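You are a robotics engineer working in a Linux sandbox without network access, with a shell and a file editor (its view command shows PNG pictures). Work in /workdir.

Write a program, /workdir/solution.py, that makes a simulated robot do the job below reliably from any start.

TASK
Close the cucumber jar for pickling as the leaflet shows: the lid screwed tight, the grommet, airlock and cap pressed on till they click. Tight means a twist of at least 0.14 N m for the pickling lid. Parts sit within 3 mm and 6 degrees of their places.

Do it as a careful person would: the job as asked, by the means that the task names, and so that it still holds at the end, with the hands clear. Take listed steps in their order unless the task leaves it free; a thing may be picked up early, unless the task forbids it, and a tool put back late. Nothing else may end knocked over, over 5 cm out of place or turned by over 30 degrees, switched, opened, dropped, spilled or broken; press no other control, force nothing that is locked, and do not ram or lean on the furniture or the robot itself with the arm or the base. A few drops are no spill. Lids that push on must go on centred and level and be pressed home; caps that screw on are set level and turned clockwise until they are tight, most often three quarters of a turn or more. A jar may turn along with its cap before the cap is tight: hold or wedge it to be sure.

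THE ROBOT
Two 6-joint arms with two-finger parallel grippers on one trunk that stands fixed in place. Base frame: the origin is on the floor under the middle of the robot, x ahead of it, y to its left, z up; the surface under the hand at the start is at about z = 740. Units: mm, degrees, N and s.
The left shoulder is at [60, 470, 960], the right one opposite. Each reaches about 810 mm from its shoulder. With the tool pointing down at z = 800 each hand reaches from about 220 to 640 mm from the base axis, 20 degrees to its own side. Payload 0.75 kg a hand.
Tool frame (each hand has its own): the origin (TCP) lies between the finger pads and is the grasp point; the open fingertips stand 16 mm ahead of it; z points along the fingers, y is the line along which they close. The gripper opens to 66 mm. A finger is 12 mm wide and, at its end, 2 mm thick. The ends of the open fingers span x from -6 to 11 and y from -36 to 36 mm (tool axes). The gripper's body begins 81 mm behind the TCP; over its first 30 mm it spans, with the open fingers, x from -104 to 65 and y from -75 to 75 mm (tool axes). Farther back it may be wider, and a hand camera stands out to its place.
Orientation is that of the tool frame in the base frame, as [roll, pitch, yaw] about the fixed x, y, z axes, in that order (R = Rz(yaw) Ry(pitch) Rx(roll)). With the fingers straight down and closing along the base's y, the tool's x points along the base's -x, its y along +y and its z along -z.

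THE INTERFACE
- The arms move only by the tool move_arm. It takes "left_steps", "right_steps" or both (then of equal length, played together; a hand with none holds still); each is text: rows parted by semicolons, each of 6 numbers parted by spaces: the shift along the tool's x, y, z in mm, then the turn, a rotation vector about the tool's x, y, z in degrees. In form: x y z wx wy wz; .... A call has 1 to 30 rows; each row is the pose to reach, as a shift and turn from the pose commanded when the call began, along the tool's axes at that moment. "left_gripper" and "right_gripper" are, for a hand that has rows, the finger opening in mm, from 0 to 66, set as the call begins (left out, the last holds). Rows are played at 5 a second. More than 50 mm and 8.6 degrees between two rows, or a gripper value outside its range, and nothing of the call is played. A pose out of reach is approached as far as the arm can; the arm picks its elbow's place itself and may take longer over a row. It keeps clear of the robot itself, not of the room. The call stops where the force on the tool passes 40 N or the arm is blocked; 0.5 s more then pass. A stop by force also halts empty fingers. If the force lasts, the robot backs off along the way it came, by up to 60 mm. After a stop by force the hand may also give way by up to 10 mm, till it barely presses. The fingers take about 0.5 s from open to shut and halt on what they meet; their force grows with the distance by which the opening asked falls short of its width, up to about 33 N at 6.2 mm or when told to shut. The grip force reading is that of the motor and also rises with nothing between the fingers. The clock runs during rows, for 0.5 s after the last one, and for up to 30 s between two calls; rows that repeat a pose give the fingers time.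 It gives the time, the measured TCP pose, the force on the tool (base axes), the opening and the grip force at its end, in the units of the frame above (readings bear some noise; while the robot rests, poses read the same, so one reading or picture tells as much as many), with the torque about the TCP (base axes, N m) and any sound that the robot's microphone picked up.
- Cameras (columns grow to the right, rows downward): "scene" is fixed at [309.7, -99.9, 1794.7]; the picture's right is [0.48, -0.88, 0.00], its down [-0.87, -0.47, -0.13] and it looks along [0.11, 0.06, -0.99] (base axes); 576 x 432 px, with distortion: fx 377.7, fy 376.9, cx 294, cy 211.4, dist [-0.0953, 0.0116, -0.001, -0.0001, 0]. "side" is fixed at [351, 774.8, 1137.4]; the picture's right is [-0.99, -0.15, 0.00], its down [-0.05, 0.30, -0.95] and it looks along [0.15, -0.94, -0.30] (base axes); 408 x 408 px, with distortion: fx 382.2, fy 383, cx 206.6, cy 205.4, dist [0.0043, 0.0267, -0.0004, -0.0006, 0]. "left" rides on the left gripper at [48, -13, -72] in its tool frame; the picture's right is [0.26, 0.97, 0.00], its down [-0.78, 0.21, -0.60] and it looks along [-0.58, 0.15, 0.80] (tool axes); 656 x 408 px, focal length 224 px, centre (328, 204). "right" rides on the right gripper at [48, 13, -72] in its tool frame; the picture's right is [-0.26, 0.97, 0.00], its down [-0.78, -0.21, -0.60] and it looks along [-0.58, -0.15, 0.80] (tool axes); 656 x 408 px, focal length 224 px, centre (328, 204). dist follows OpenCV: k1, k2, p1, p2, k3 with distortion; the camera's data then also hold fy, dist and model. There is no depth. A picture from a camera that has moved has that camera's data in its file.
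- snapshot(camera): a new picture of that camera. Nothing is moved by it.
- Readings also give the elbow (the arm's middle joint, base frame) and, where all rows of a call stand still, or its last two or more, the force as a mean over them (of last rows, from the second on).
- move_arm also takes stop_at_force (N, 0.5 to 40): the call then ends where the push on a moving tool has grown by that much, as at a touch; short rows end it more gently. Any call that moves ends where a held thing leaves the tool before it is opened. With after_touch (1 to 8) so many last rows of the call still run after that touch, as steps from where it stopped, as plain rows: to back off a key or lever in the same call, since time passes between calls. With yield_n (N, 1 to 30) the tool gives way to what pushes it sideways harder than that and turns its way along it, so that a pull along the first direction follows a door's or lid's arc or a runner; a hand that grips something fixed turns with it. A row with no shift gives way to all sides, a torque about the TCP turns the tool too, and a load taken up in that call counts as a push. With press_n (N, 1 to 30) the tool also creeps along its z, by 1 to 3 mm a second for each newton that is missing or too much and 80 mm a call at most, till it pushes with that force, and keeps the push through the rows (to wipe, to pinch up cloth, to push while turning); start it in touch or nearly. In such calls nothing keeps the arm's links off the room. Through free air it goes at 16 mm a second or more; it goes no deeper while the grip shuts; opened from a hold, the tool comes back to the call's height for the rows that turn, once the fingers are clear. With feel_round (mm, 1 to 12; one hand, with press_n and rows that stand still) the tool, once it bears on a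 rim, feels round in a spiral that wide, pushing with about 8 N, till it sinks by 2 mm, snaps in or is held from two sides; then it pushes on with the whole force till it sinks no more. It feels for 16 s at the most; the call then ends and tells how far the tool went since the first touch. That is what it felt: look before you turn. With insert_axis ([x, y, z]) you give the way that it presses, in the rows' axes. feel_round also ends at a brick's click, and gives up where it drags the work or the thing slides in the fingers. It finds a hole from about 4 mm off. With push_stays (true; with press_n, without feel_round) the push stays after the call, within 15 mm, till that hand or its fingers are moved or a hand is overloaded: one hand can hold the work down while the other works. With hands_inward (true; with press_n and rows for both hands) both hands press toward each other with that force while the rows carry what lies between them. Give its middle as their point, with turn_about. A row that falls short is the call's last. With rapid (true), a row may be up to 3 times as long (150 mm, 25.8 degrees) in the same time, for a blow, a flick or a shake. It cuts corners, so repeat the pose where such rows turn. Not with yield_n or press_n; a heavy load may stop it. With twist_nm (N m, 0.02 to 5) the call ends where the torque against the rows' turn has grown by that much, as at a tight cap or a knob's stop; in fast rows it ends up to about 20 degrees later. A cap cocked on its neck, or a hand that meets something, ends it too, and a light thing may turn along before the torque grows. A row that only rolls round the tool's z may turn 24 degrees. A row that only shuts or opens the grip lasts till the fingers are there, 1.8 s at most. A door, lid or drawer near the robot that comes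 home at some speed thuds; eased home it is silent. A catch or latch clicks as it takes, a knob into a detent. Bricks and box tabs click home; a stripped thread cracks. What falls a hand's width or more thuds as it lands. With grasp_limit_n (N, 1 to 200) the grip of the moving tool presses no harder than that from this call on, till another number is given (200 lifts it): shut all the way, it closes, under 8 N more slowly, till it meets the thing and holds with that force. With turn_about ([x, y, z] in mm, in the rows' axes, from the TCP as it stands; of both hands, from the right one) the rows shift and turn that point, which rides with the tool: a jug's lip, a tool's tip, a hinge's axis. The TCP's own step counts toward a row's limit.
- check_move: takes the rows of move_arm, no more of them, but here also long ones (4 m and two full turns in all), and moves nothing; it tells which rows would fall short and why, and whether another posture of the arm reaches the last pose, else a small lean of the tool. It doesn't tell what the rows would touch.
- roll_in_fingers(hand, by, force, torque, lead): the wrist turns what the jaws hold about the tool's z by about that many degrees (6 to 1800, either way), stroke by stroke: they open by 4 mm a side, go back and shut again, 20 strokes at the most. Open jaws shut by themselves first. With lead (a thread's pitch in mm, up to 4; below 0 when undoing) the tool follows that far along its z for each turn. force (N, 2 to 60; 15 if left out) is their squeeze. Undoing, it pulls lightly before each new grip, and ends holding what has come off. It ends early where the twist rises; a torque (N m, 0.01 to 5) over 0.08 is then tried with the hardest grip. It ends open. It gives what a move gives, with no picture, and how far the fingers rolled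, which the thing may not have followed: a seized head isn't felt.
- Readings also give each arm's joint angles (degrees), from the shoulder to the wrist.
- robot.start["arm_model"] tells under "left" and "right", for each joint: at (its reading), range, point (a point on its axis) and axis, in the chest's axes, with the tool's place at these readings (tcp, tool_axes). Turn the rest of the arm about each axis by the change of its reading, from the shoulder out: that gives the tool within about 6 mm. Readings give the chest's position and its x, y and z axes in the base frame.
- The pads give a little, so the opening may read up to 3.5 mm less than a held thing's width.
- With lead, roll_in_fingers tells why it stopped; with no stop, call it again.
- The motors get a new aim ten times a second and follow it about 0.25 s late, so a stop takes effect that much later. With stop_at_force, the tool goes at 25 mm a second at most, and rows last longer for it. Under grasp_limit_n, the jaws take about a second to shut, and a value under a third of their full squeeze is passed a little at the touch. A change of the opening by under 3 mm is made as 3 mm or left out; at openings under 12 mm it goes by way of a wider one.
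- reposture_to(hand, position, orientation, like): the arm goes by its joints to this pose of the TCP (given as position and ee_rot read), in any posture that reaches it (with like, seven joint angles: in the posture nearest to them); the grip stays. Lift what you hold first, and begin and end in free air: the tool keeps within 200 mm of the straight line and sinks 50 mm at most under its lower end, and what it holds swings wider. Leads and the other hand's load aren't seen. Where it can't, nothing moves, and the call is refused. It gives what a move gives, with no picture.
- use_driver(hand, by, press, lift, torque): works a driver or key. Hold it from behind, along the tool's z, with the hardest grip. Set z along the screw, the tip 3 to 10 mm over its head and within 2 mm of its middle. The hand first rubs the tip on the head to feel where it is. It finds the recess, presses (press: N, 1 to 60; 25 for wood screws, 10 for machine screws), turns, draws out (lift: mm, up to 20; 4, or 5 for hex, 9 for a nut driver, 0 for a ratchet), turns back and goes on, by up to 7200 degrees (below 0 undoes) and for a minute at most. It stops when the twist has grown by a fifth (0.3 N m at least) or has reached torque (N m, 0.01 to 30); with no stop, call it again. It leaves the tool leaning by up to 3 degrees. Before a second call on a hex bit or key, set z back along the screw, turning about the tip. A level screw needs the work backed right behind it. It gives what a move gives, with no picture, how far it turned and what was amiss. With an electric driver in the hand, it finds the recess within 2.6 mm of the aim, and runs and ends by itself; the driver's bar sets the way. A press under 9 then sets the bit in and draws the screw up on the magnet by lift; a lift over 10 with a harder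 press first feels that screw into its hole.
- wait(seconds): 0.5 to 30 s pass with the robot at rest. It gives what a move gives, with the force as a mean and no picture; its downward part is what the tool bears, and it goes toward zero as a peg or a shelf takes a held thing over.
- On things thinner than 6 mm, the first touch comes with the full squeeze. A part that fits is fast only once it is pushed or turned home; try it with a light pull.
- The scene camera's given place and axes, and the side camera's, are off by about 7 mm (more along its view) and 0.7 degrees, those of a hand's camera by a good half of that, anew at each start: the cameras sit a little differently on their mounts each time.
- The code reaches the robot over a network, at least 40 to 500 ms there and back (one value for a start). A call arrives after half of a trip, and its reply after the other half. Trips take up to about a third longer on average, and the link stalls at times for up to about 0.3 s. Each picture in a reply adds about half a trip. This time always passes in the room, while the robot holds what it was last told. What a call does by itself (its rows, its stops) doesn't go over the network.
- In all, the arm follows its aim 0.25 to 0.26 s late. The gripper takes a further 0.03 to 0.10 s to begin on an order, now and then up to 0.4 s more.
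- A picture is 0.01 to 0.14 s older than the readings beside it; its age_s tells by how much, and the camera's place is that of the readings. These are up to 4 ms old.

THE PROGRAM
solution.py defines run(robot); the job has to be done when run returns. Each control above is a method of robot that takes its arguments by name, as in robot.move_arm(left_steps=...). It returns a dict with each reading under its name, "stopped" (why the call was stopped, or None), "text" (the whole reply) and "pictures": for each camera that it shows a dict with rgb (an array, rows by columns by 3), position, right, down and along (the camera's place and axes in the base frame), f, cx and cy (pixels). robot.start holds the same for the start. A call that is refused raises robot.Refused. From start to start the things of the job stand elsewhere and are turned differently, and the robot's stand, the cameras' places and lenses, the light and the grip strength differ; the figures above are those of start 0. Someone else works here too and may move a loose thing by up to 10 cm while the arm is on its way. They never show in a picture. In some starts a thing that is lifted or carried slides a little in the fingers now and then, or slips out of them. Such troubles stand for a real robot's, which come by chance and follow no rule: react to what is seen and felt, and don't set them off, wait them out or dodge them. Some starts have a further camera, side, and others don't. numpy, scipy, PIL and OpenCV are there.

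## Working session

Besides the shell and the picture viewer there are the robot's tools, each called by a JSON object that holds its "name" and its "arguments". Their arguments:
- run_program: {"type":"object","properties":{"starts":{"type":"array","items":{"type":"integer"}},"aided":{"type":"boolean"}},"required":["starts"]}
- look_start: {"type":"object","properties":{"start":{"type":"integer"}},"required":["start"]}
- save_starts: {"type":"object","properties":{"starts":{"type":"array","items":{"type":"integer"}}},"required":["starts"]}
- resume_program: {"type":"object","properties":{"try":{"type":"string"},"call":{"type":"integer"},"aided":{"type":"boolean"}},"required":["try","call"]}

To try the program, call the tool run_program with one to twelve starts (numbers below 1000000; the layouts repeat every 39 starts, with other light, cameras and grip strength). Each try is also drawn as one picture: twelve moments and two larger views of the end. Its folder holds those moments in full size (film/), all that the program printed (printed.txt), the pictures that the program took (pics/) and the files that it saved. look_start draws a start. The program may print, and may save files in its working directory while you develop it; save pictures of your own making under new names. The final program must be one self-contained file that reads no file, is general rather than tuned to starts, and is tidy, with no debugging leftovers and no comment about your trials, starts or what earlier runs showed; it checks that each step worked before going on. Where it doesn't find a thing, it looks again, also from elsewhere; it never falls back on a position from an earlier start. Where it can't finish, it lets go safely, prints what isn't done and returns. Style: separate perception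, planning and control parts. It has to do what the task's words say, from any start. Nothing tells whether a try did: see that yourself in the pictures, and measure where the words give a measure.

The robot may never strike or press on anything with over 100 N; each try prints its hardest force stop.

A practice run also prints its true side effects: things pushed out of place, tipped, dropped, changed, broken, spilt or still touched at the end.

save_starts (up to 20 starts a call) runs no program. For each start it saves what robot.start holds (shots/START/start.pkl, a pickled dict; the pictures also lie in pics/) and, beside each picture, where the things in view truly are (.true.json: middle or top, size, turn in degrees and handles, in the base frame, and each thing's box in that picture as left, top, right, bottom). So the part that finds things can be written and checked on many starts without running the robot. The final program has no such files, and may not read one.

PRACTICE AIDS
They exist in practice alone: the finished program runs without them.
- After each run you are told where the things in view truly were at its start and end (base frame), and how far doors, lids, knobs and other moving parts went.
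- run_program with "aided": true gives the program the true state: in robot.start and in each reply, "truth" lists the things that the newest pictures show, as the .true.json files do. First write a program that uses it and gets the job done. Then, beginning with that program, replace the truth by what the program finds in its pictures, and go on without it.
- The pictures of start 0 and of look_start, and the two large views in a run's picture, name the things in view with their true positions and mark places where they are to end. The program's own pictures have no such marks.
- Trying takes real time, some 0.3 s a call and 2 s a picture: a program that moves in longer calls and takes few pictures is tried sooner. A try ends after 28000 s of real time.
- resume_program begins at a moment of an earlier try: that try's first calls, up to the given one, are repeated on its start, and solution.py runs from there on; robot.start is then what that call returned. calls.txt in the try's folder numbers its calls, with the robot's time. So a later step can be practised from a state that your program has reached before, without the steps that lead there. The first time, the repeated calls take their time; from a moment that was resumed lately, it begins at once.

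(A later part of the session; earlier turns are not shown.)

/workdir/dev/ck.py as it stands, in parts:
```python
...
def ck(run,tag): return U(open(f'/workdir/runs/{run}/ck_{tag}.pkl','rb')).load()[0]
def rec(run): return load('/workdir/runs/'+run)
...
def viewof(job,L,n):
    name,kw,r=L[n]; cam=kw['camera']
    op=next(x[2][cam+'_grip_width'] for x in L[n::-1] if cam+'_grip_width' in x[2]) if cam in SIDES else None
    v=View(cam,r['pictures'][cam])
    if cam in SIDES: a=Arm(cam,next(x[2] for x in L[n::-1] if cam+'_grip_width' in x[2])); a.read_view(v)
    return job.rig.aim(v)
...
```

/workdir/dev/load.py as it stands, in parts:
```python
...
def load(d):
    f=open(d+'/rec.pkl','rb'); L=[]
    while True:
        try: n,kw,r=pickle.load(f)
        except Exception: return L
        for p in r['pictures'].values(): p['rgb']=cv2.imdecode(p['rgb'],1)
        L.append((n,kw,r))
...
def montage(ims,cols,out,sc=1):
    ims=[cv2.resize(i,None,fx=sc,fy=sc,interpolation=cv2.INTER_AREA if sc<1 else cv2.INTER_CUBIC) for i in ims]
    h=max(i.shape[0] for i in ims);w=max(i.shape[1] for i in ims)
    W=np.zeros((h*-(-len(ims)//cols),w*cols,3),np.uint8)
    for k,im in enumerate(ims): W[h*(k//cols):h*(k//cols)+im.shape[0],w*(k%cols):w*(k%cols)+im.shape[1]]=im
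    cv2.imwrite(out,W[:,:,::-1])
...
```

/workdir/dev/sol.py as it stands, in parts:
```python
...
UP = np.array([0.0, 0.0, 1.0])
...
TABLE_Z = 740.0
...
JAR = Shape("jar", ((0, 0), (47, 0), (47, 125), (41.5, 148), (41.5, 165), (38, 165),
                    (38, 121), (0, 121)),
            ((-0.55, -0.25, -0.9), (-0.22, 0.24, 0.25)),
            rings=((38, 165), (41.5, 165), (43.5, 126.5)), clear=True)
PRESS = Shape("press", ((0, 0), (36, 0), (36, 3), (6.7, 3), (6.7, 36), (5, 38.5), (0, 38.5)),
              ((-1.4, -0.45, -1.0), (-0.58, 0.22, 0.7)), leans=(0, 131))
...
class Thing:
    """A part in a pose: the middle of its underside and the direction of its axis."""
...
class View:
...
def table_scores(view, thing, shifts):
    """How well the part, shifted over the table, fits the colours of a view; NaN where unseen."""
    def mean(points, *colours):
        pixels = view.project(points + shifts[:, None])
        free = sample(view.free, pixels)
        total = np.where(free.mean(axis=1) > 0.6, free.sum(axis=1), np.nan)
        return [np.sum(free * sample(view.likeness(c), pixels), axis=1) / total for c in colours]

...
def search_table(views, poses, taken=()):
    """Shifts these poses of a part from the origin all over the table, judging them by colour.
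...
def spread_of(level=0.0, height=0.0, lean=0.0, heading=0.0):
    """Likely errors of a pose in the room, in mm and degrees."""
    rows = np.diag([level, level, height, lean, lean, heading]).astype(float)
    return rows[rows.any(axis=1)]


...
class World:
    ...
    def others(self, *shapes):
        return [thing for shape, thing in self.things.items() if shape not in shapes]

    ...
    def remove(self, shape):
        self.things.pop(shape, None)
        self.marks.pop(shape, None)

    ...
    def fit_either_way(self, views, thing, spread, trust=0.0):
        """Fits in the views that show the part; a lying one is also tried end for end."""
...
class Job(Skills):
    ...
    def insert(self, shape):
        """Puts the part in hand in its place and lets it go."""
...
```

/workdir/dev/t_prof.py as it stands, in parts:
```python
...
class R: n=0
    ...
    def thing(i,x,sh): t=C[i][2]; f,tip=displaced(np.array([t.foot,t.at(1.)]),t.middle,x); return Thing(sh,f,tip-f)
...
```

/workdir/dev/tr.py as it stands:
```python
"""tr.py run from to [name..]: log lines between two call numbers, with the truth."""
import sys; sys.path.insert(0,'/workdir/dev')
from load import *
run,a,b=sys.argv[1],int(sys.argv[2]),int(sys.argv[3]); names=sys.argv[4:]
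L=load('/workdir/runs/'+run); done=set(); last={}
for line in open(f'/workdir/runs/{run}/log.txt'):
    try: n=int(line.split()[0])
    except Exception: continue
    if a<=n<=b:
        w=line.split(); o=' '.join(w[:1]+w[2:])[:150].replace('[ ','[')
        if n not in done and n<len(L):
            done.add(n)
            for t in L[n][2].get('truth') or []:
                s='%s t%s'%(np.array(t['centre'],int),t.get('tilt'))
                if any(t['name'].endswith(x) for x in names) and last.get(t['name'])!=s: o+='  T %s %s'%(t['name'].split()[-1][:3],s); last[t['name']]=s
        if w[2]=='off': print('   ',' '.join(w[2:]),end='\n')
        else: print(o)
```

{"name": "run_program", "arguments": {"starts": [39,40,41,42,43,44,45,46], "aided": true}}

```text
start 39: the program ran to its end; ended at 503 s after 359 calls; force stops 0; side effects: none; picture: runs/030_start39/film.png
truly, at the start (base frame, mm): cucumber jar middle [415.0, -274.0, 822.0], turned -85.0 degrees; pickle press middle [490.0, 63.0, 759.0], turned -114.0 degrees; pickling weight middle [455.0, 194.0, 757.0], turned -97.0 degrees; airlock float middle [346.0, -361.0, 761.0], turned 143.0 degrees; pickling lid middle [605.0, 208.0, 758.0], turned 75.0 degrees; grommet middle [382.0, 87.0, 748.0], turned -148.0 degrees; airlock middle [564.0, -119.0, 757.0], turned 45.0 degrees; airlock cap middle [358.0, -95.0, 746.0], turned -89.0 degrees; airlock block middle [550.0, -250.0, 754.0], turned -90.0 degrees
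truly, at the end (base frame, mm): cucumber jar middle [414.0, -275.0, 823.0], turned -87.0 degrees; pickle press middle [415.0, -274.0, 881.0], turned -163.0 degrees; pickling weight middle [415.0, -274.0, 883.0], turned -156.0 degrees; airlock float middle [414.0, -275.0, 971.0], turned -117.0 degrees; pickling lid middle [414.0, -275.0, 909.0], turned -81.0 degrees; grommet middle [414.0, -275.0, 928.0], turned -178.0 degrees; airlock middle [414.0, -275.0, 962.0], turned -24.0 degrees; airlock cap middle [414.0, -275.0, 1007.0], turned -108.0 degrees
press: in place
weight: in place
lid: tight, with a twist of 0.70 N m read at the wrist
lid: in place
grommet: in place
airlock: in place
float: in place
cap: in place

start 40: the program ran to its end; ended at 568 s after 392 calls; force stops 0; side effects: none; picture: runs/030_start40/film.png
truly, at the start (base frame, mm): cucumber jar middle [407.0, -173.0, 822.0], turned 112.0 degrees; pickle press middle [351.0, -27.0, 759.0], turned -155.0 degrees; pickling weight middle [545.0, -138.0, 757.0], turned 75.0 degrees; airlock float middle [523.0, -283.0, 761.0], turned 40.0 degrees; pickling lid middle [447.0, 136.0, 758.0], turned 100.0 degrees; grommet middle [372.0, -266.0, 748.0], turned -107.0 degrees; airlock middle [337.0, -359.0, 757.0], turned -144.0 degrees; airlock cap middle [304.0, -151.0, 746.0], turned 75.0 degrees; airlock block middle [450.0, -300.0, 754.0], turned -90.0 degrees
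truly, at the end (base frame, mm): cucumber jar middle [406.0, -174.0, 822.0], turned 101.0 degrees; pickle press middle [407.0, -174.0, 881.0], turned 176.0 degrees; pickling weight middle [406.0, -174.0, 883.0], turned 93.0 degrees; airlock float middle [406.0, -174.0, 971.0], turned 55.0 degrees; pickling lid middle [406.0, -174.0, 909.0], turned -47.0 degrees; grommet middle [406.0, -174.0, 928.0], turned -22.0 degrees; airlock middle [406.0, -174.0, 962.0], turned -114.0 degrees; airlock cap middle [406.0, -174.0, 1006.0], turned 11.0 degrees; pinwheel middle [300.0, 756.0, 755.0], turned 11.0 degrees; pinwheel middle [460.0, 756.0, 755.0], turned 8.0 degrees
press: in place
weight: the weight is not where it was
weight: in place
lid: tight, with a twist of 0.69 N m read at the wrist
lid: in place
grommet: in place
airlock: the airlock is no longer in the fingers as it was taken
airlock: in place
float: in place
cap: in place

start 41: the program ran to its end; ended at 483 s after 337 calls; force stops 0; side effects: none; picture: runs/030_start41/film.png
truly, at the start (base frame, mm): cucumber jar middle [510.0, -70.0, 822.0], turned 93.0 degrees; pickle press middle [268.0, -89.0, 759.0], turned 20.0 degrees; pickling weight middle [370.0, 138.0, 757.0], turned 16.0 degrees; airlock float middle [490.0, -235.0, 761.0], turned -56.0 degrees; pickling lid middle [493.0, 73.0, 758.0], turned -170.0 degrees; grommet middle [583.0, -159.0, 748.0], turned -101.0 degrees; airlock middle [408.0, -94.0, 757.0], turned 4.0 degrees; airlock cap middle [570.0, -348.0, 746.0], turned -119.0 degrees; airlock block middle [450.0, -350.0, 754.0], turned -90.0 degrees
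truly, at the end (base frame, mm): cucumber jar middle [511.0, -73.0, 822.0], turned 89.0 degrees; pickle press middle [511.0, -72.0, 881.0], turned 2.0 degrees; pickling weight middle [512.0, -72.0, 883.0], turned -6.0 degrees; airlock float middle [510.0, -74.0, 971.0], turned -12.0 degrees; pickling lid middle [511.0, -73.0, 909.0], turned 100.0 degrees; grommet middle [511.0, -73.0, 928.0], turned -119.0 degrees; airlock middle [511.0, -73.0, 962.0], turned 141.0 degrees; airlock cap middle [511.0, -73.0, 1007.0], turned -60.0 degrees; pinwheel middle [300.0, 706.0, 755.0], turned 11.0 degrees; pinwheel middle [380.0, 706.0, 755.0], turned -100.0 degrees; pinwheel middle [460.0, 706.0, 755.0], turned 8.0 degrees; baking sheet middle [380.0, 745.0, 744.0], turned -90.0 degrees; pinwheel middle [300.0, 784.0, 755.0], turned -45.0 degrees; airlock block middle [450.0, -350.0, 754.0], turned -90.0 degrees; pinwheel middle [380.0, 784.0, 755.0], turned 94.0 degrees
press: in place
weight: in place
lid: tight, with a twist of 0.30 N m read at the wrist
lid: in place
grommet: in place
airlock: in place
float: in place
cap: in place

start 42: the program ran to its end; ended at 630 s after 399 calls; force stops 0; side effects: none; picture: runs/030_start42/film.png
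truly, at the start (base frame, mm): cucumber jar middle [441.0, 18.0, 822.0], turned -146.0 degrees; pickle press middle [330.0, 205.0, 759.0], turned 161.0 degrees; pickling weight middle [328.0, 408.0, 757.0], turned -34.0 degrees; airlock float middle [285.0, -128.0, 761.0], turned -119.0 degrees; pickling lid middle [518.0, 230.0, 758.0], turned -166.0 degrees; grommet middle [469.0, -382.0, 748.0], turned 154.0 degrees; airlock middle [489.0, -270.0, 757.0], turned -84.0 degrees; airlock cap middle [328.0, -26.0, 746.0], turned -142.0 degrees; airlock block middle [450.0, -150.0, 754.0], turned -90.0 degrees
truly, at the end (base frame, mm): cucumber jar middle [483.0, -22.0, 823.0], turned -144.0 degrees; pickle press middle [484.0, -22.0, 881.0], turned -136.0 degrees; pickling weight middle [484.0, -22.0, 883.0], turned 25.0 degrees; airlock float middle [482.0, -23.0, 971.0], turned 156.0 degrees; pickling lid middle [483.0, -22.0, 909.0], turned 44.0 degrees; grommet middle [483.0, -22.0, 928.0], turned 127.0 degrees; airlock middle [483.0, -22.0, 962.0], turned -61.0 degrees; airlock cap middle [483.0, -22.0, 1007.0], turned 171.0 degrees
press: the press is held in a way that does not reach the jar
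press: in place
weight: in place
lid: the arm did not get there: stopped in row 4 (left hand): the held thing left the tool; the commanded pose is now the measured one
lid: tight, with a twist of 0.33 N m read at the wrist
lid: in place
grommet: in place
airlock: in place
float: in place
cap: in place

start 43: the program ran to its end; ended at 455 s after 341 calls; force stops 0; side effects: none; picture: runs/030_start43/film.png
truly, at the start (base frame, mm): cucumber jar middle [353.0, -89.0, 822.0], turned 144.0 degrees; pickle press middle [291.0, 83.0, 759.0], turned -155.0 degrees; pickling weight middle [284.0, 249.0, 757.0], turned 134.0 degrees; airlock float middle [231.0, -469.0, 761.0], turned -60.0 degrees; pickling lid middle [524.0, 144.0, 758.0], turned -146.0 degrees; grommet middle [258.0, -308.0, 748.0], turned -61.0 degrees; airlock middle [376.0, -269.0, 757.0], turned -51.0 degrees; airlock cap middle [429.0, -498.0, 746.0], turned 81.0 degrees; airlock block middle [450.0, -350.0, 754.0], turned -90.0 degrees
truly, at the end (base frame, mm): cucumber jar middle [352.0, -90.0, 822.0], turned 139.0 degrees; pickle press middle [352.0, -91.0, 881.0], turned -175.0 degrees; pickling weight middle [352.0, -90.0, 883.0], turned -173.0 degrees; airlock float middle [352.0, -91.0, 972.0], turned 46.0 degrees; pickling lid middle [352.0, -90.0, 909.0], turned 109.0 degrees; grommet middle [352.0, -90.0, 928.0], turned -46.0 degrees; airlock middle [352.0, -90.0, 963.0], turned -123.0 degrees; airlock cap middle [352.0, -90.0, 1007.0], turned 133.0 degrees; pinwheel middle [460.0, 706.0, 755.0], turned 8.0 degrees; baking sheet middle [380.0, 745.0, 744.0], turned -90.0 degrees; airlock block middle [450.0, -350.0, 754.0], turned -90.0 degrees
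press: in place
weight: in place
lid: tight, with a twist of 0.69 N m read at the wrist
lid: in place
grommet: in place
airlock: in place
float: in place
cap: in place

start 44: the program ran to its end; ended at 223 s after 115 calls; force stops 0; side effects: pk press is still touched; picture: runs/030_start44/film.png
truly, at the start (base frame, mm): cucumber jar middle [336.0, -29.0, 822.0], turned -116.0 degrees; pickle press middle [465.0, -36.0, 759.0], turned -149.0 degrees; pickling weight middle [266.0, 161.0, 757.0], turned 54.0 degrees; airlock float middle [234.0, -265.0, 761.0], turned 33.0 degrees; pickling lid middle [450.0, 125.0, 758.0], turned -176.0 degrees; grommet middle [296.0, -394.0, 748.0], turned -168.0 degrees; airlock middle [514.0, -333.0, 757.0], turned 47.0 degrees; airlock cap middle [392.0, -392.0, 746.0], turned -19.0 degrees; airlock block middle [400.0, -250.0, 754.0], turned -90.0 degrees; pickling leaflet middle [647.0, -28.0, 873.0], turned -85.0 degrees
truly, at the end (base frame, mm): cucumber jar middle [347.0, -125.0, 823.0], turned -114.0 degrees; pickle press middle [298.0, -542.0, 1096.0], turned 177.0 degrees; pickling weight middle [266.0, 161.0, 757.0], turned 54.0 degrees; airlock float middle [234.0, -265.0, 761.0], turned 33.0 degrees; pickling lid middle [450.0, 125.0, 758.0], turned -176.0 degrees; grommet middle [296.0, -394.0, 748.0], turned -168.0 degrees; airlock middle [514.0, -333.0, 757.0], turned 47.0 degrees; airlock cap middle [392.0, -392.0, 746.0], turned -19.0 degrees; pinwheel middle [330.0, 806.0, 755.0], turned -100.0 degrees; pinwheel middle [250.0, 806.0, 755.0], turned 11.0 degrees
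press: the jar is nowhere to be seen
press: the jar is nowhere to be seen
press: the jar is nowhere to be seen
press: the jar is nowhere to be seen
press: the jar is nowhere to be seen
press: the jar is nowhere to be seen
Stopped: the press is not in place after 6 attempts. Not done: press, weight, lid, grommet, airlock, float, cap.

start 45: the program ran to its end; ended at 550 s after 358 calls; force stops 0; side effects: none; picture: runs/030_start45/film.png
truly, at the start (base frame, mm): cucumber jar middle [423.0, -154.0, 822.0], turned -152.0 degrees; pickle press middle [280.0, 58.0, 759.0], turned -2.0 degrees; pickling weight middle [410.0, 199.0, 757.0], turned 46.0 degrees; airlock float middle [556.0, -112.0, 761.0], turned 36.0 degrees; pickling lid middle [414.0, 39.0, 758.0], turned -93.0 degrees; grommet middle [438.0, -386.0, 748.0], turned 124.0 degrees; airlock middle [282.0, -47.0, 757.0], turned 126.0 degrees; airlock cap middle [333.0, -468.0, 746.0], turned -95.0 degrees; airlock block middle [450.0, -300.0, 754.0], turned -90.0 degrees
truly, at the end (base frame, mm): cucumber jar middle [423.0, -154.0, 822.0], turned -152.0 degrees; pickle press middle [424.0, -153.0, 881.0], turned -56.0 degrees; pickling weight middle [424.0, -154.0, 883.0], turned 4.0 degrees; airlock float middle [422.0, -155.0, 971.0], turned -19.0 degrees; pickling lid middle [423.0, -154.0, 909.0], turned 166.0 degrees; grommet middle [423.0, -154.0, 928.0], turned 152.0 degrees; airlock middle [423.0, -154.0, 962.0], turned -20.0 degrees; airlock cap middle [423.0, -154.0, 1007.0], turned -54.0 degrees; pinwheel middle [300.0, 756.0, 755.0], turned 11.0 degrees; pinwheel middle [380.0, 756.0, 755.0], turned -100.0 degrees; pinwheel middle [460.0, 756.0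, 755.0], turned 8.0 degrees
press: the press is not between the fingers
press: in place
weight: in place
lid: tight, with a twist of 0.31 N m read at the wrist
lid: in place
grommet: in place
airlock: in place
float: in place
cap: in place

start 46: the program ran to its end; ended at 560 s after 366 calls; force stops 0; side effects: none; picture: runs/030_start46/film.png
truly, at the start (base frame, mm): cucumber jar middle [496.0, -53.0, 822.0], turned -79.0 degrees; pickle press middle [263.0, 69.0, 759.0], turned -176.0 degrees; pickling weight middle [309.0, 284.0, 757.0], turned 45.0 degrees; airlock float middle [303.0, -240.0, 761.0], turned -44.0 degrees; pickling lid middle [475.0, 134.0, 758.0], turned 83.0 degrees; grommet middle [244.0, -230.0, 748.0], turned 100.0 degrees; airlock middle [363.0, -47.0, 757.0], turned -117.0 degrees; airlock cap middle [564.0, -324.0, 746.0], turned -13.0 degrees; airlock block middle [450.0, -200.0, 754.0], turned -90.0 degrees
truly, at the end (base frame, mm): cucumber jar middle [494.0, -55.0, 822.0], turned -89.0 degrees; pickle press middle [495.0, -55.0, 881.0], turned 155.0 degrees; pickling weight middle [496.0, -55.0, 883.0], turned -83.0 degrees; airlock float middle [493.0, -54.0, 971.0], turned 55.0 degrees; pickling lid middle [494.0, -55.0, 909.0], turned -23.0 degrees; grommet middle [494.0, -55.0, 928.0], turned 13.0 degrees; airlock middle [494.0, -55.0, 962.0], turned 99.0 degrees; airlock cap middle [494.0, -55.0, 1006.0], turned 35.0 degrees
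press: in place
weight: in place
lid: the lid is not between the fingers
lid: tight, with a twist of 0.61 N m read at the wrist
lid: in place
grommet: in place
airlock: in place
float: in place
cap: in place
```

```bash
cd /workdir; python3 dev/tr.py 030_start44 19 120 jar press | cut -c1-170
```

```text
19 fit p19 jar 0.69/0.98/0.99 d [0.8 -0.6 -0.1] 0.0 deg foot [334.7 -31.6 739.9]  T jar [336 -29 822] t0  T pre [465 -36 759] t0
19 CHECKPOINT press call 19
19 PICK press right tilt 6 head 45 cost 0.6 [463.2 -37.4 759.2]
20 mv r 7 p [465.2 -32.8 864.1] F [-1.2 -1.9 0.6] tz 0.05 g 26.0 0.0  T jar [ 347 -125  823] t0
21 fit p21 press 0.97/1.00/1.00 d [0.3 -0.3 -0.2] 0.0 deg foot [463.5 -37.7 739.8]
21 fit p21 press 0.97/1.00/1.00 d [0.2 -0. -0. ] 0.0 deg foot [463.3 -37.6 740. ]
22 mv r 3 p [466.4 -31.2 837.4] F [-0.3 0. 0.2] tz 0.06 g 26.0 0.1
23 mv r 3 p [465.5 -32.6 782.6] F [1. 0.2 1.9] tz -0.04 g 26.0 0.1
24 fit p24 press 0.79/0.86/1.00 d [-0.2 -0.2 0.7] 0.0 deg foot [463.1 -37.8 740.6]
25 mv r 2 p [464.8 -32.5 776. ] F [1.3 2.4 1.4] tz 0.01 g 26.0 0.1
    off [-0.3 -0.8 -1.1]
26 mv r 4 p [463.5 -33.4 774.9] F [-2.1 -2.2 1.6] tz 0.01 g 12.8 22.6  T pre [465 -36 760] t0
26 HELD [-2.7 -0. -1.9] [-0.1 0. -0.99]
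27 mv r 4 p [465.3 -33.8 826.5] F [0.7 0.1 -3. ] tz 0.0 g 12.8 22.2  T pre [467 -37 811] t1
28 fit p28 press 0.90/0.46/1.00 d [-1.1 -1.1 -0.2] 0.7 deg foot [464.1 -39.4 792.3]
28 INSERT
29 mv r 8 p [411.2 -98.5 1026.7] F [4.7 4.4 0.6] tz -0.09 g 12.8 22.8  T pre [ 413 -102 1011] t0
30 fit p30 press 0.92/0.47/0.93 d [-0.8 -1.3 -0.2] 0.8 deg foot [410.5 -105.1 992. ]
30 FIND_JAR
31 mv r 14 p [304.4 -541. 1110.6] F [3.1 -0.8 1.3] tz -0.04 g 12.8 22.4  T pre [ 301 -541 1096] t8
32 mv l 17 p [325.8 -21. 1008.1] F [-3.3 5.2 -1.7] tz 0.02 g 66.0 0.1
33 fit p33 jar 0.06/1.00/0.01 d [3.4 3.1 -0. ] 0.0 deg foot [338.1 -28.5 739.9] BAD
33 SWEEP
34 mv l 10 p [261.5 197.2 1057.6] F [1.9 -2.8 0.4] tz -0.09 g 66.0 0.0  T pre [ 300 -541 1096] t8
36 mv l 6 p [428.2 190.7 1053. ] F [-5. 3.2 -1.7] tz 0.05 g 66.0 0.1  T pre [ 300 -541 1095] t8
38 mv l 6 p [441.5 296.8 1037.7] F [4.1 -2.9 1.3] tz -0.05 g 66.0 0.1
40 mv l 12 p [381.7 400.4 1048.7] F [2.5 -0.1 1.1] tz 0.07 g 66.0 0.1  T pre [ 300 -542 1095] t8
42 mv l 8 p [289.5 301.9 1069.2] F [-2.5 1.7 -1.3] tz -0.04 g 66.0 0.1  T pre [ 299 -542 1095] t8
44 mv l 8 p [303.1 538.3 1110.4] F [3.3 0.4 1.8] tz -0.02 g 66.0 0.2
45 TROUBLE the jar is nowhere to be seen
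45 FIND_JAR
46 mv l 17 p [325.8 -20.1 1008. ] F [-2.2 5.6 -1.6] tz -0.04 g 66.0 0.1
47 fit p47 jar 0.05/1.00/0.00 d [3.4 0.5 0.1] 0.0 deg foot [338.2 -31.1 740. ] BAD
47 SWEEP
48 mv l 10 p [261.5 197.2 1058.6] F [2.9 -3. 2.4] tz -0.02 g 66.0 0.1
50 mv l 6 p [428.4 191.3 1052.3] F [-4.4 2.6 -3.3] tz 0.07 g 66.0 0.0  T pre [ 299 -543 1096] t8
52 mv l 6 p [441.8 296.7 1035.8] F [5.2 -3. 1.4] tz -0.05 g 66.0 0.0  T pre [ 299 -542 1096] t8
54 mv l 12 p [382. 399. 1049.9] F [2.7 -0.8 0.6] tz 0.03 g 66.0 0.0
56 mv l 8 p [289.9 301.7 1069.9] F [-2.5 1. -2. ] tz -0.03 g 66.0 0.0
58 mv l 8 p [301.9 538.8 1110.8] F [2.4 0.4 2. ] tz 0.02 g 66.0 0.1
59 TROUBLE the jar is nowhere to be seen
59 FIND_JAR
60 mv l 17 p [327.9 -20.5 1009.6] F [-4. 5.5 -2. ] tz -0.01 g 66.0 0.1
61 fit p61 jar 0.05/1.00/0.00 d [3.8 -0.1 0.1] 0.0 deg foot [338.5 -31.7 740. ] BAD
61 SWEEP
62 mv l 10 p [261.6 197.1 1056.9] F [1.5 -2.6 0.4] tz -0.05 g 66.0 0.0
64 mv l 6 p [428.7 191.1 1051.2] F [-4.8 2.5 -2.2] tz 0.06 g 66.0 0.0
66 mv l 6 p [440.5 296.9 1035.3] F [5.2 -2.6 1.1] tz -0.01 g 66.0 0.0
68 mv l 12 p [381.8 400.4 1050.4] F [2.5 -0.6 1. ] tz 0.04 g 66.0 0.0
70 mv l 8 p [289.9 301.4 1070.1] F [-2.4 2.1 -1. ] tz -0.03 g 66.0 0.1
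72 mv l 8 p [301.8 538.6 1109.6] F [1.7 0.1 1.4] tz 0.03 g 66.0 0.1
73 TROUBLE the jar is nowhere to be seen
73 FIND_JAR
74 mv l 17 p [326.1 -20.8 1008.2] F [-2.7 5.4 -1.5] tz -0.02 g 66.0 0.0
75 fit p75 jar 0.06/1.00/0.02 d [3.4 3.2 -0.1] 0.0 deg foot [338.1 -28.4 739.7] BAD
75 SWEEP
76 mv l 10 p [261.6 198.4 1057.4] F [3.3 -2.6 1.7] tz -0.02 g 66.0 0.1
78 mv l 6 p [428.1 190.4 1052.3] F [-4.1 0.5 -1.5] tz 0.01 g 66.0 0.2
80 mv l 6 p [442. 296.5 1036.4] F [4.5 -2.6 1.8] tz 0.0 g 66.0 0.2
82 mv l 12 p [381.6 400.1 1049. ] F [3.1 -1.4 0.3] tz 0.01 g 66.0 0.0
84 mv l 8 p [289.7 302.5 1069.2] F [-2.8 1.2 -1.6] tz -0.03 g 66.0 0.2
86 mv l 8 p [302.8 537.9 1110.3] F [2.6 0.6 2. ] tz 0.03 g 66.0 0.0
87 TROUBLE the jar is nowhere to be seen
87 FIND_JAR
88 mv l 17 p [327.3 -20.2 1007.8] F [-2.4 4.6 -1.7] tz 0.05 g 66.0 0.1  T pre [ 298 -542 1096] t8
89 fit p89 jar 0.10/1.00/0.08 d [0.9 5. -0.3] 0.0 deg foot [335.6 -26.5 739.6] BAD  T pre [ 299 -542 1096] t8
89 SWEEP
90 mv l 10 p [262.5 196.5 1057.8] F [1.7 -3.1 1.3] tz -0.05 g 66.0 0.0
92 mv l 6 p [427.2 191. 1053.2] F [-4.3 2.3 -1.3] tz 0.07 g 66.0 0.0  T pre [ 298 -542 1096] t8
94 mv l 6 p [441.9 297.1 1036.4] F [4.9 -2.9 1. ] tz -0.04 g 66.0 0.0  T pre [ 299 -542 1096] t8
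96 mv l 12 p [380.6 399.1 1049.9] F [3.1 -2.1 1.3] tz 0.03 g 66.0 0.0
98 mv l 8 p [290.9 301.4 1069.1] F [-2.3 3. -1.8] tz -0.04 g 66.0 0.2  T pre [ 298 -542 1096] t8
100 mv l 8 p [301.9 538.8 1110.7] F [1.8 0.1 1.7] tz 0.04 g 66.0 0.0  T pre [ 299 -542 1096] t8
101 TROUBLE the jar is nowhere to be seen  T pre [ 298 -542 1096] t8
101 FIND_JAR
102 mv l 17 p [326. -21.7 1008.7] F [-1.6 3. -0.6] tz 0.0 g 66.0 0.1
103 fit p103 jar 0.08/1.00/0.03 d [3.2 3.7 -0.3] 0.0 deg foot [338. -27.9 739.6] BAD
103 SWEEP
104 mv l 10 p [261.3 198. 1058.2] F [2.5 -3.1 0.6] tz -0.05 g 66.0 0.0
106 mv l 6 p [428.3 191.2 1051.8] F [-5. 2.8 -2.2] tz 0.02 g 66.0 0.0
108 mv l 6 p [441.5 296.2 1036.7] F [4.5 -2.5 1.7] tz 0.0 g 66.0 0.1
110 mv l 12 p [381.3 400.1 1048.9] F [3. -0.5 1.3] tz 0.03 g 66.0 0.1
112 mv l 8 p [288.5 302. 1069.1] F [-1.3 1.6 -1.6] tz -0.04 g 66.0 0.0
114 mv l 8 p [302.2 539.5 1110.4] F [2. -0.1 1.7] tz 0.02 g 66.0 0.0  T pre [ 299 -542 1096] t8
115 TROUBLE the jar is nowhere to be seen  T pre [ 298 -542 1096] t8
115 TROUBLE the press is not in place after 6 attempts
115 END rss 219 cpu 19
```

View /workdir/runs/030_start44/film.png

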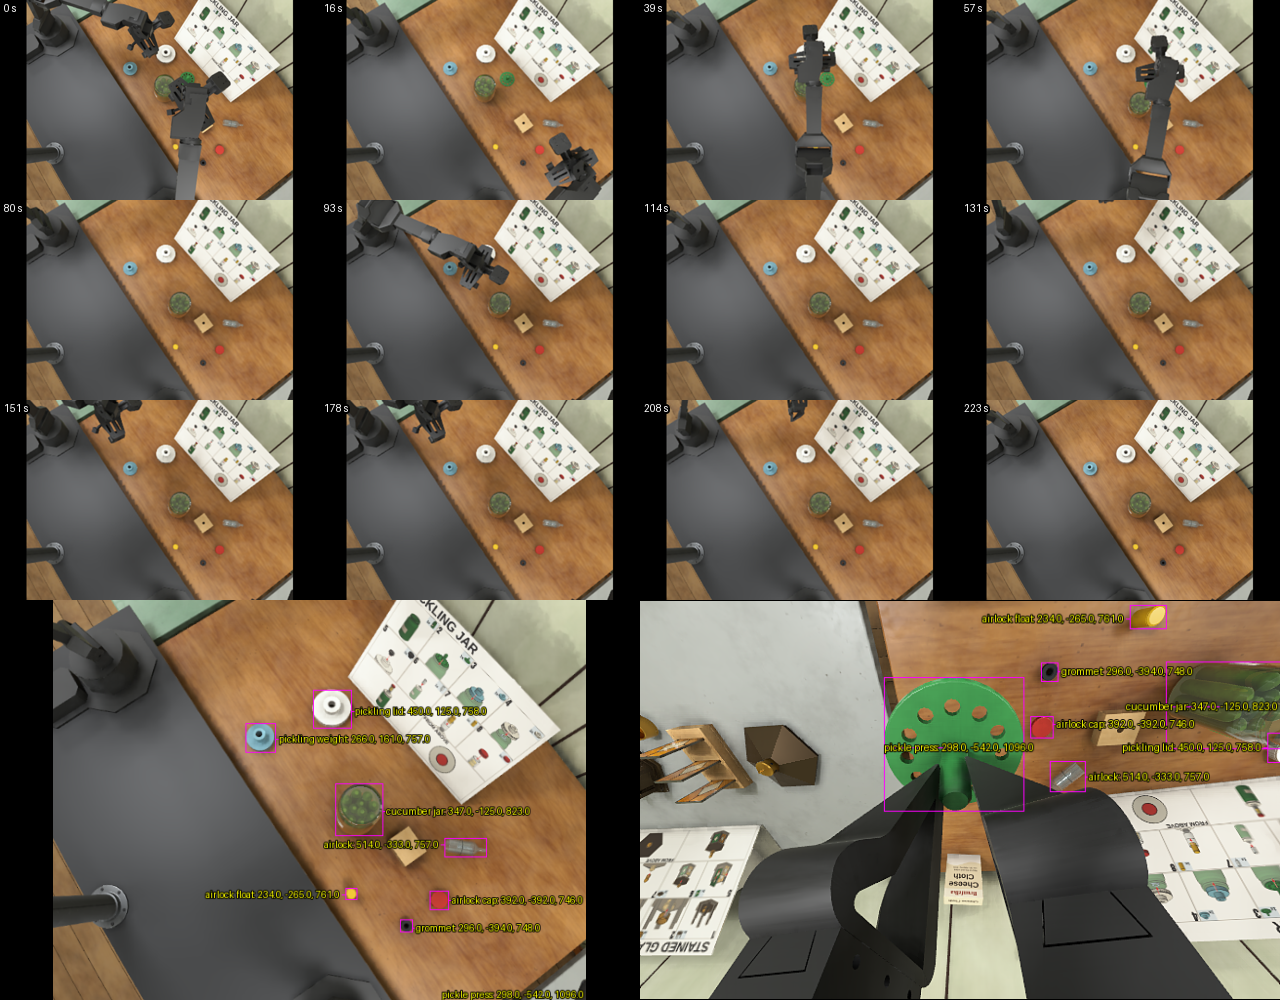

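```bash
cd /workdir && cat > /tmp/t1.py <<'E'
import sys; sys.path.insert(0,'/workdir/dev')
from ck import *
run='030_start44'; job=ck(run,'press'); L=rec(run); w=job.world
w.remove(PRESS)
V=[viewof(job,L,n) for n in (33,35,37,39,41,43,45)]
poses=[Thing(JAR,TABLE_Z*UP)]
for k in ([0],[1],[2],[3],[4],[5],[6],[1,2],[1,2,3],[1,2,3,4,5,6]):
    vs=[V[i] for i in k]
    t,s=search_table(vs,poses,w.others(JAR))
    print(k,t and t.foot,round(s,2), [table_scores(v,poses[0],np.array([[346.,-127,0]])).round(2) for v in vs])
    if t: print('   ',[(f.thing.foot.round(1),round(f.support,2),round(f.visible,2),round(f.colour,2)) for f in w.fit_either_way(vs,t,spread_of(4,.5))])
montage([np.clip(v.image,0,255).astype(np.uint8) for v in V[:6]],3,'/tmp/m.png',.7)
E
python3 /tmp/t1.py
```

```text
[0] None 0.0 [array([-0.], dtype=float32)]
[1] None 0.0 [array([nan], dtype=float32)]
[2] None 0.0 [array([nan], dtype=float32)]
[3] None 0.0 [array([nan], dtype=float32)]
[4] None 0.0 [array([-0.04], dtype=float32)]
[5] None 0.0 [array([-0.], dtype=float32)]
[6] [ 352. -124.  740.] 0.84 [array([0.85], dtype=float32)]
    [(array([ 345.9, -127.3,  739.9]), np.float64(0.66), np.float64(1.0), np.float32(1.0))]
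[1, 2] None 0.0 [array([nan], dtype=float32), array([nan], dtype=float32)]
[1, 2, 3] None 0.0 [array([nan], dtype=float32), array([nan], dtype=float32), array([nan], dtype=float32)]
[1, 2, 3, 4, 5, 6] [ 372. -120.  740.] 0.18 [array([nan], dtype=float32), array([nan], dtype=float32), array([nan], dtype=float32), array([-0.04], dtype=float32), array([-0.], dtype=float32), array([0.85], dtype=float32)]
    [(array([ 362.4, -124.7,  740.1]), np.float64(0.24), np.float64(0.48), np.float32(0.04)), (array([ 382.6, -116.6,  739.9]), np.float64(0.17), np.float64(1.0), np.float32(0.0)), (array([ 364.6, -120.2,  740. ]), np.float64(0.2), np.float64(1.0), np.float32(0.01)), (array([ 355.5, -123.8,  740. ]), np.float64(0.48), np.float64(1.0), np.float32(0.93))]
```

View /tmp/m.png

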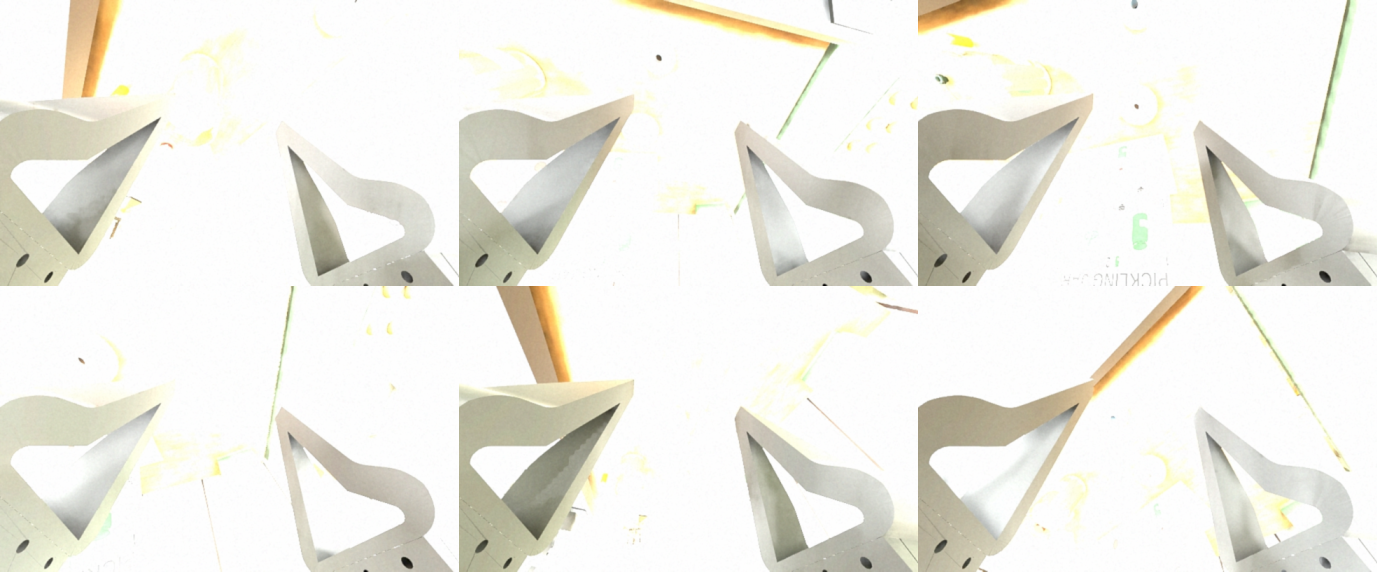

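```bash
cd /workdir && cat > /tmp/t2.py <<'E'
import sys,glob,os; sys.path.insert(0,'/workdir/dev')
from load import *
import pickle
for run in sorted(glob.glob('/workdir/runs/030_*')+glob.glob('/workdir/runs/029_*')+glob.glob('/workdir/runs/027_*')):
    if not os.path.exists(run+'/rec.pkl'): continue
    f=open(run+'/rec.pkl','rb'); B={}
    while True:
        try: n,kw,r=pickle.load(f)
        except Exception: break
        for c,p in r['pictures'].items():
            im=cv2.imdecode(p['rgb'],1); B.setdefault(c,[]).append((im.mean(),(im.min(axis=2)>245).mean()))
    print(run[-11:],*['%s mean %.0f..%.0f sat %.2f..%.2f |'%(c,*np.percentile(np.array(b)[:,0],[0,100]),*np.percentile(np.array(b)[:,1],[0,100])) for c,b in B.items()])
    if run.endswith('44'): print({c:np.array(b)[:,0].round().astype(int).tolist() for c,b in B.items()})
E
python3 /tmp/t2.py; ls runs/030_start44/pics | head
```

```text
027_start15 scene mean 112..113 sat 0.00..0.00 | right mean 84..134 sat 0.00..0.13 | left mean 85..131 sat 0.00..0.06 | side mean 118..118 sat 0.00..0.00 |
027_start16 scene mean 130..134 sat 0.02..0.04 | right mean 69..133 sat 0.00..0.05 | left mean 73..102 sat 0.00..0.00 | side mean 123..123 sat 0.00..0.00 |
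027_start17 scene mean 98..99 sat 0.00..0.00 | right mean 74..105 sat 0.00..0.00 | left mean 86..106 sat 0.00..0.00 | side mean 106..106 sat 0.00..0.00 |
027_start19 scene mean 111..111 sat 0.00..0.00 | right mean 71..140 sat 0.00..0.19 | left mean 98..111 sat 0.00..0.02 | side mean 120..120 sat 0.06..0.06 |
027_start20 scene mean 119..122 sat 0.00..0.00 | right mean 87..149 sat 0.00..0.18 | left mean 104..138 sat 0.00..0.08 | side mean 119..119 sat 0.00..0.00 |
027_start21 scene mean 136..137 sat 0.05..0.05 | right mean 95..140 sat 0.00..0.08 | left mean 103..142 sat 0.00..0.11 | side mean 117..117 sat 0.00..0.00 |
027_start22 scene mean 126..128 sat 0.00..0.00 | right mean 65..114 sat 0.00..0.00 | left mean 80..135 sat 0.00..0.06 | side mean 123..123 sat 0.00..0.00 |
027_start25 scene mean 130..131 sat 0.00..0.01 | right mean 84..137 sat 0.00..0.04 | left mean 89..133 sat 0.00..0.05 | side mean 122..122 sat 0.00..0.00 |
029_start29 scene mean 113..113 sat 0.00..0.00 | right mean 80..143 sat 0.00..0.09 | left mean 73..137 sat 0.00..0.01 | side mean 123..123 sat 0.00..0.00 |
029_start32 scene mean 129..132 sat 0.00..0.00 | right mean 79..152 sat 0.00..0.11 | left mean 102..131 sat 0.00..0.07 | side mean 125..125 sat 0.00..0.00 |
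029_start33 scene mean 121..123 sat 0.00..0.00 | right mean 76..131 sat 0.00..0.08 | left mean 95..121 sat 0.00..0.02 | side mean 113..113 sat 0.00..0.00 |
029_start34 scene mean 119..119 sat 0.00..0.00 | right mean 79..125 sat 0.00..0.05 | left mean 96..128 sat 0.00..0.03 | side mean 102..102 sat 0.00..0.00 |
029_start35 scene mean 123..125 sat 0.03..0.04 | right mean 88..137 sat 0.00..0.12 | left mean 74..125 sat 0.00..0.04 | side mean 121..121 sat 0.00..0.00 |
029_start36 scene mean 110..110 sat 0.00..0.00 | right mean 98..134 sat 0.00..0.08 | left mean 98..137 sat 0.00..0.05 | side mean 128..128 sat 0.00..0.00 |
029_start37 scene mean 117..117 sat 0.00..0.00 | right mean 74..115 sat 0.00..0.01 | left mean 91..131 sat 0.00..0.06 | side mean 127..127 sat 0.00..0.00 |
029_start38 scene mean 117..118 sat 0.03..0.04 | right mean 62..116 sat 0.00..0.02 | left mean 74..123 sat 0.00..0.04 | side mean 108..108 sat 0.00..0.00 |
030_start39 scene mean 98..99 sat 0.00..0.00 | right mean 67..117 sat 0.00..0.03 | left mean 93..126 sat 0.00..0.05 | side mean 110..110 sat 0.00..0.00 |
030_start40 scene mean 111..112 sat 0.00..0.00 | right mean 68..116 sat 0.00..0.00 | left mean 85..115 sat 0.00..0.00 | side mean 109..109 sat 0.00..0.00 |
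030_start41 scene mean 125..128 sat 0.00..0.02 | right mean 71..137 sat 0.00..0.02 | left mean 89..114 sat 0.00..0.05 | side mean 141..141 sat 0.00..0.00 |
030_start42 scene mean 99..101 sat 0.00..0.00 | right mean 74..120 sat 0.00..0.01 | left mean 80..125 sat 0.00..0.00 | side mean 94..94 sat 0.00..0.00 |
030_start43 scene mean 108..109 sat 0.00..0.00 | right mean 63..110 sat 0.00..0.01 | left mean 68..112 sat 0.00..0.00 | side mean 92..92 sat 0.00..0.00 |
030_start44 scene mean 117..121 sat 0.00..0.01 | right mean 87..107 sat 0.00..0.00 | left mean 225..244 sat 0.60..0.75 | side mean 117..117 sat 0.00..0.00 |
{'scene': [117, 121, 119, 119, 119, 119, 119, 119], 'right': [89, 92, 102, 107, 98, 87, 99, 103, 98, 96, 100], 'left': [241, 240, 238, 238, 235, 241, 237, 236, 233, 243, 229, 238, 239, 241, 239, 244, 227, 235, 237, 238, 237, 239, 225, 237, 237, 238, 241, 240, 225, 236, 231, 237, 235, 244, 229, 233, 235, 236, 236, 241, 234, 243], 'side': [117]}
030_start45 scene mean 118..120 sat 0.00..0.00 | right mean 76..111 sat 0.00..0.01 | left mean 69..87 sat 0.00..0.00 | side mean 108..108 sat 0.00..0.00 |
030_start46 scene mean 103..103 sat 0.00..0.00 | right mean 61..111 sat 0.00..0.00 | left mean 82..139 sat 0.00..0.17 | side mean 114..114 sat 0.00..0.00 |
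000_left.json
000_left.png
000_right.json
000_right.png
000_scene.json
000_scene.png
000_side.json
000_side.png
002_left.json
002_left.png
```

View /workdir/runs/030_start44/pics/000_left.png

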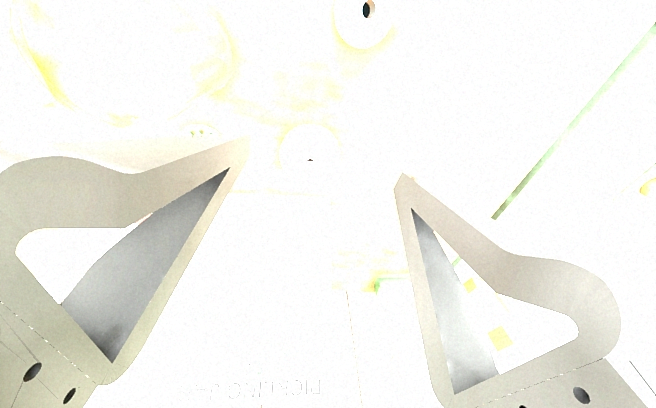

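```bash
cd /workdir && ls shots | wc -l; ls shots | sort -n | tr '\n' ' '; cat > dev/t_expo.py <<'E'
"""Brightness of the start pictures in shots/."""
import glob,cv2,numpy as np,os,sys
for d in sorted(glob.glob('/workdir/shots/*'),key=lambda d:int(os.path.basename(d))):
    o={}
    for f in sorted(glob.glob(d+'/pics/*.png')):
        im=cv2.imread(f); o[f.split('_')[-1][:-4]]=(im.mean(),(im.min(axis=2)>245).mean())
    if '-a' in sys.argv or any(not 65<m<150 or s>.12 for m,s in o.values()): print(os.path.basename(d),*['%s %.0f/%.2f'%(c,*v) for c,v in o.items()])
E
python3 dev/t_expo.py
```

```text
39
0 1 2 3 4 5 6 7 8 9 10 11 12 13 14 15 16 17 18 19 20 21 22 23 24 25 26 27 28 29 30 31 32 33 34 35 36 37 38 13 left 118/0.04 right 118/0.00 scene 124/0.00 side 152/0.10
```

{"name": "save_starts", "arguments": {"starts": [44,83,1000,1001,1002,1003,1004,1005,1006,1007,1008,1009,1010,1011,1012,1013,1014,1015,1016,1017]}}

```text
shots/44: start.pkl, pics/000_scene.true.json, pics/000_right.true.json, pics/000_left.true.json, pics/000_side.true.json
shots/83: start.pkl, pics/000_scene.true.json, pics/000_right.true.json, pics/000_left.true.json, pics/000_side.true.json
shots/1000: start.pkl, pics/000_scene.true.json, pics/000_right.true.json, pics/000_left.true.json, pics/000_side.true.json
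shots/1001: start.pkl, pics/000_scene.true.json, pics/000_right.true.json, pics/000_left.true.json, pics/000_side.true.json
shots/1002: start.pkl, pics/000_scene.true.json, pics/000_right.true.json, pics/000_left.true.json, pics/000_side.true.json
shots/1003: start.pkl, pics/000_scene.true.json, pics/000_right.true.json, pics/000_left.true.json, pics/000_side.true.json
shots/1004: start.pkl, pics/000_scene.true.json, pics/000_right.true.json, pics/000_left.true.json, pics/000_side.true.json
shots/1005: start.pkl, pics/000_scene.true.json, pics/000_right.true.json, pics/000_left.true.json, pics/000_side.true.json
shots/1006: start.pkl, pics/000_scene.true.json, pics/000_right.true.json, pics/000_left.true.json, pics/000_side.true.json
shots/1007: start.pkl, pics/000_scene.true.json, pics/000_right.true.json, pics/000_left.true.json, pics/000_side.true.json
shots/1008: start.pkl, pics/000_scene.true.json, pics/000_right.true.json, pics/000_left.true.json, pics/000_side.true.json
shots/1009: start.pkl, pics/000_scene.true.json, pics/000_right.true.json, pics/000_left.true.json, pics/000_side.true.json
shots/1010: start.pkl, pics/000_scene.true.json, pics/000_right.true.json, pics/000_left.true.json, pics/000_side.true.json
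shots/1011: start.pkl, pics/000_scene.true.json, pics/000_right.true.json, pics/000_left.true.json, pics/000_side.true.json
shots/1012: start.pkl, pics/000_scene.true.json, pics/000_right.true.json, pics/000_left.true.json, pics/000_side.true.json
shots/1013: start.pkl, pics/000_scene.true.json, pics/000_right.true.json, pics/000_left.true.json, pics/000_side.true.json
shots/1014: start.pkl, pics/000_scene.true.json, pics/000_right.true.json, pics/000_left.true.json, pics/000_side.true.json
shots/1015: start.pkl, pics/000_scene.true.json, pics/000_right.true.json, pics/000_left.true.json, pics/000_side.true.json
shots/1016: start.pkl, pics/000_scene.true.json, pics/000_right.true.json, pics/000_left.true.json, pics/000_side.true.json
shots/1017: start.pkl, pics/000_scene.true.json, pics/000_right.true.json, pics/000_left.true.json, pics/000_side.true.json
```

```bash
cd /workdir; python3 dev/t_expo.py
```

```text
13 left 118/0.04 right 118/0.00 scene 124/0.00 side 152/0.10
44 left 241/0.68 right 89/0.00 scene 117/0.01 side 117/0.00
1016 left 117/0.01 right 155/0.10 scene 127/0.00 side 137/0.05
```

{"name": "save_starts", "arguments": {"starts": [1020,1021,1022,1023,1024,1025,1026,1027,1028,1029,1030,1031,1032,1033,1034,1035,1036,1037,1038,1039]}}

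```text
shots/1020: start.pkl, pics/000_scene.true.json, pics/000_right.true.json, pics/000_left.true.json, pics/000_side.true.json
shots/1021: start.pkl, pics/000_scene.true.json, pics/000_right.true.json, pics/000_left.true.json, pics/000_side.true.json
shots/1022: start.pkl, pics/000_scene.true.json, pics/000_right.true.json, pics/000_left.true.json, pics/000_side.true.json
shots/1023: start.pkl, pics/000_scene.true.json, pics/000_right.true.json, pics/000_left.true.json, pics/000_side.true.json
shots/1024: start.pkl, pics/000_scene.true.json, pics/000_right.true.json, pics/000_left.true.json, pics/000_side.true.json
shots/1025: start.pkl, pics/000_scene.true.json, pics/000_right.true.json, pics/000_left.true.json, pics/000_side.true.json
shots/1026: start.pkl, pics/000_scene.true.json, pics/000_right.true.json, pics/000_left.true.json, pics/000_side.true.json
shots/1027: start.pkl, pics/000_scene.true.json, pics/000_right.true.json, pics/000_left.true.json, pics/000_side.true.json
shots/1028: start.pkl, pics/000_scene.true.json, pics/000_right.true.json, pics/000_left.true.json, pics/000_side.true.json
shots/1029: start.pkl, pics/000_scene.true.json, pics/000_right.true.json, pics/000_left.true.json, pics/000_side.true.json
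shots/1030: start.pkl, pics/000_scene.true.json, pics/000_right.true.json, pics/000_left.true.json, pics/000_side.true.json
shots/1031: start.pkl, pics/000_scene.true.json, pics/000_right.true.json, pics/000_left.true.json, pics/000_side.true.json
shots/1032: start.pkl, pics/000_scene.true.json, pics/000_right.true.json, pics/000_left.true.json, pics/000_side.true.json
shots/1033: start.pkl, pics/000_scene.true.json, pics/000_right.true.json, pics/000_left.true.json, pics/000_side.true.json
shots/1034: start.pkl, pics/000_scene.true.json, pics/000_right.true.json, pics/000_left.true.json, pics/000_side.true.json
shots/1035: start.pkl, pics/000_scene.true.json, pics/000_right.true.json, pics/000_left.true.json, pics/000_side.true.json
shots/1036: start.pkl, pics/000_scene.true.json, pics/000_right.true.json, pics/000_left.true.json, pics/000_side.true.json
shots/1037: start.pkl, pics/000_scene.true.json, pics/000_right.true.json, pics/000_left.true.json, pics/000_side.true.json
shots/1038: start.pkl, pics/000_scene.true.json, pics/000_right.true.json, pics/000_left.true.json, pics/000_side.true.json
shots/1039: start.pkl, pics/000_scene.true.json, pics/000_right.true.json, pics/000_left.true.json, pics/000_side.true.json
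```

{"name": "save_starts", "arguments": {"starts": [1040,1041,1042,1043,1044,1045,1046,1047,1048,1049,1050,1051,1052,1053,1054,1055,1056,1057,1058,1059]}}

```text
shots/1040: start.pkl, pics/000_scene.true.json, pics/000_right.true.json, pics/000_left.true.json, pics/000_side.true.json
shots/1041: start.pkl, pics/000_scene.true.json, pics/000_right.true.json, pics/000_left.true.json, pics/000_side.true.json
shots/1042: start.pkl, pics/000_scene.true.json, pics/000_right.true.json, pics/000_left.true.json, pics/000_side.true.json
shots/1043: start.pkl, pics/000_scene.true.json, pics/000_right.true.json, pics/000_left.true.json, pics/000_side.true.json
shots/1044: start.pkl, pics/000_scene.true.json, pics/000_right.true.json, pics/000_left.true.json, pics/000_side.true.json
shots/1045: start.pkl, pics/000_scene.true.json, pics/000_right.true.json, pics/000_left.true.json, pics/000_side.true.json
shots/1046: start.pkl, pics/000_scene.true.json, pics/000_right.true.json, pics/000_left.true.json, pics/000_side.true.json
shots/1047: start.pkl, pics/000_scene.true.json, pics/000_right.true.json, pics/000_left.true.json, pics/000_side.true.json
shots/1048: start.pkl, pics/000_scene.true.json, pics/000_right.true.json, pics/000_left.true.json, pics/000_side.true.json
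shots/1049: start.pkl, pics/000_scene.true.json, pics/000_right.true.json, pics/000_left.true.json, pics/000_side.true.json
shots/1050: start.pkl, pics/000_scene.true.json, pics/000_right.true.json, pics/000_left.true.json, pics/000_side.true.json
shots/1051: start.pkl, pics/000_scene.true.json, pics/000_right.true.json, pics/000_left.true.json, pics/000_side.true.json
shots/1052: start.pkl, pics/000_scene.true.json, pics/000_right.true.json, pics/000_left.true.json, pics/000_side.true.json
shots/1053: start.pkl, pics/000_scene.true.json, pics/000_right.true.json, pics/000_left.true.json, pics/000_side.true.json
shots/1054: start.pkl, pics/000_scene.true.json, pics/000_right.true.json, pics/000_left.true.json, pics/000_side.true.json
shots/1055: start.pkl, pics/000_scene.true.json, pics/000_right.true.json, pics/000_left.true.json, pics/000_side.true.json
shots/1056: start.pkl, pics/000_scene.true.json, pics/000_right.true.json, pics/000_left.true.json, pics/000_side.true.json
shots/1057: start.pkl, pics/000_scene.true.json, pics/000_right.true.json, pics/000_left.true.json, pics/000_side.true.json
shots/1058: start.pkl, pics/000_scene.true.json, pics/000_right.true.json, pics/000_left.true.json, pics/000_side.true.json
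shots/1059: start.pkl, pics/000_scene.true.json, pics/000_right.true.json, pics/000_left.true.json, pics/000_side.true.json
```

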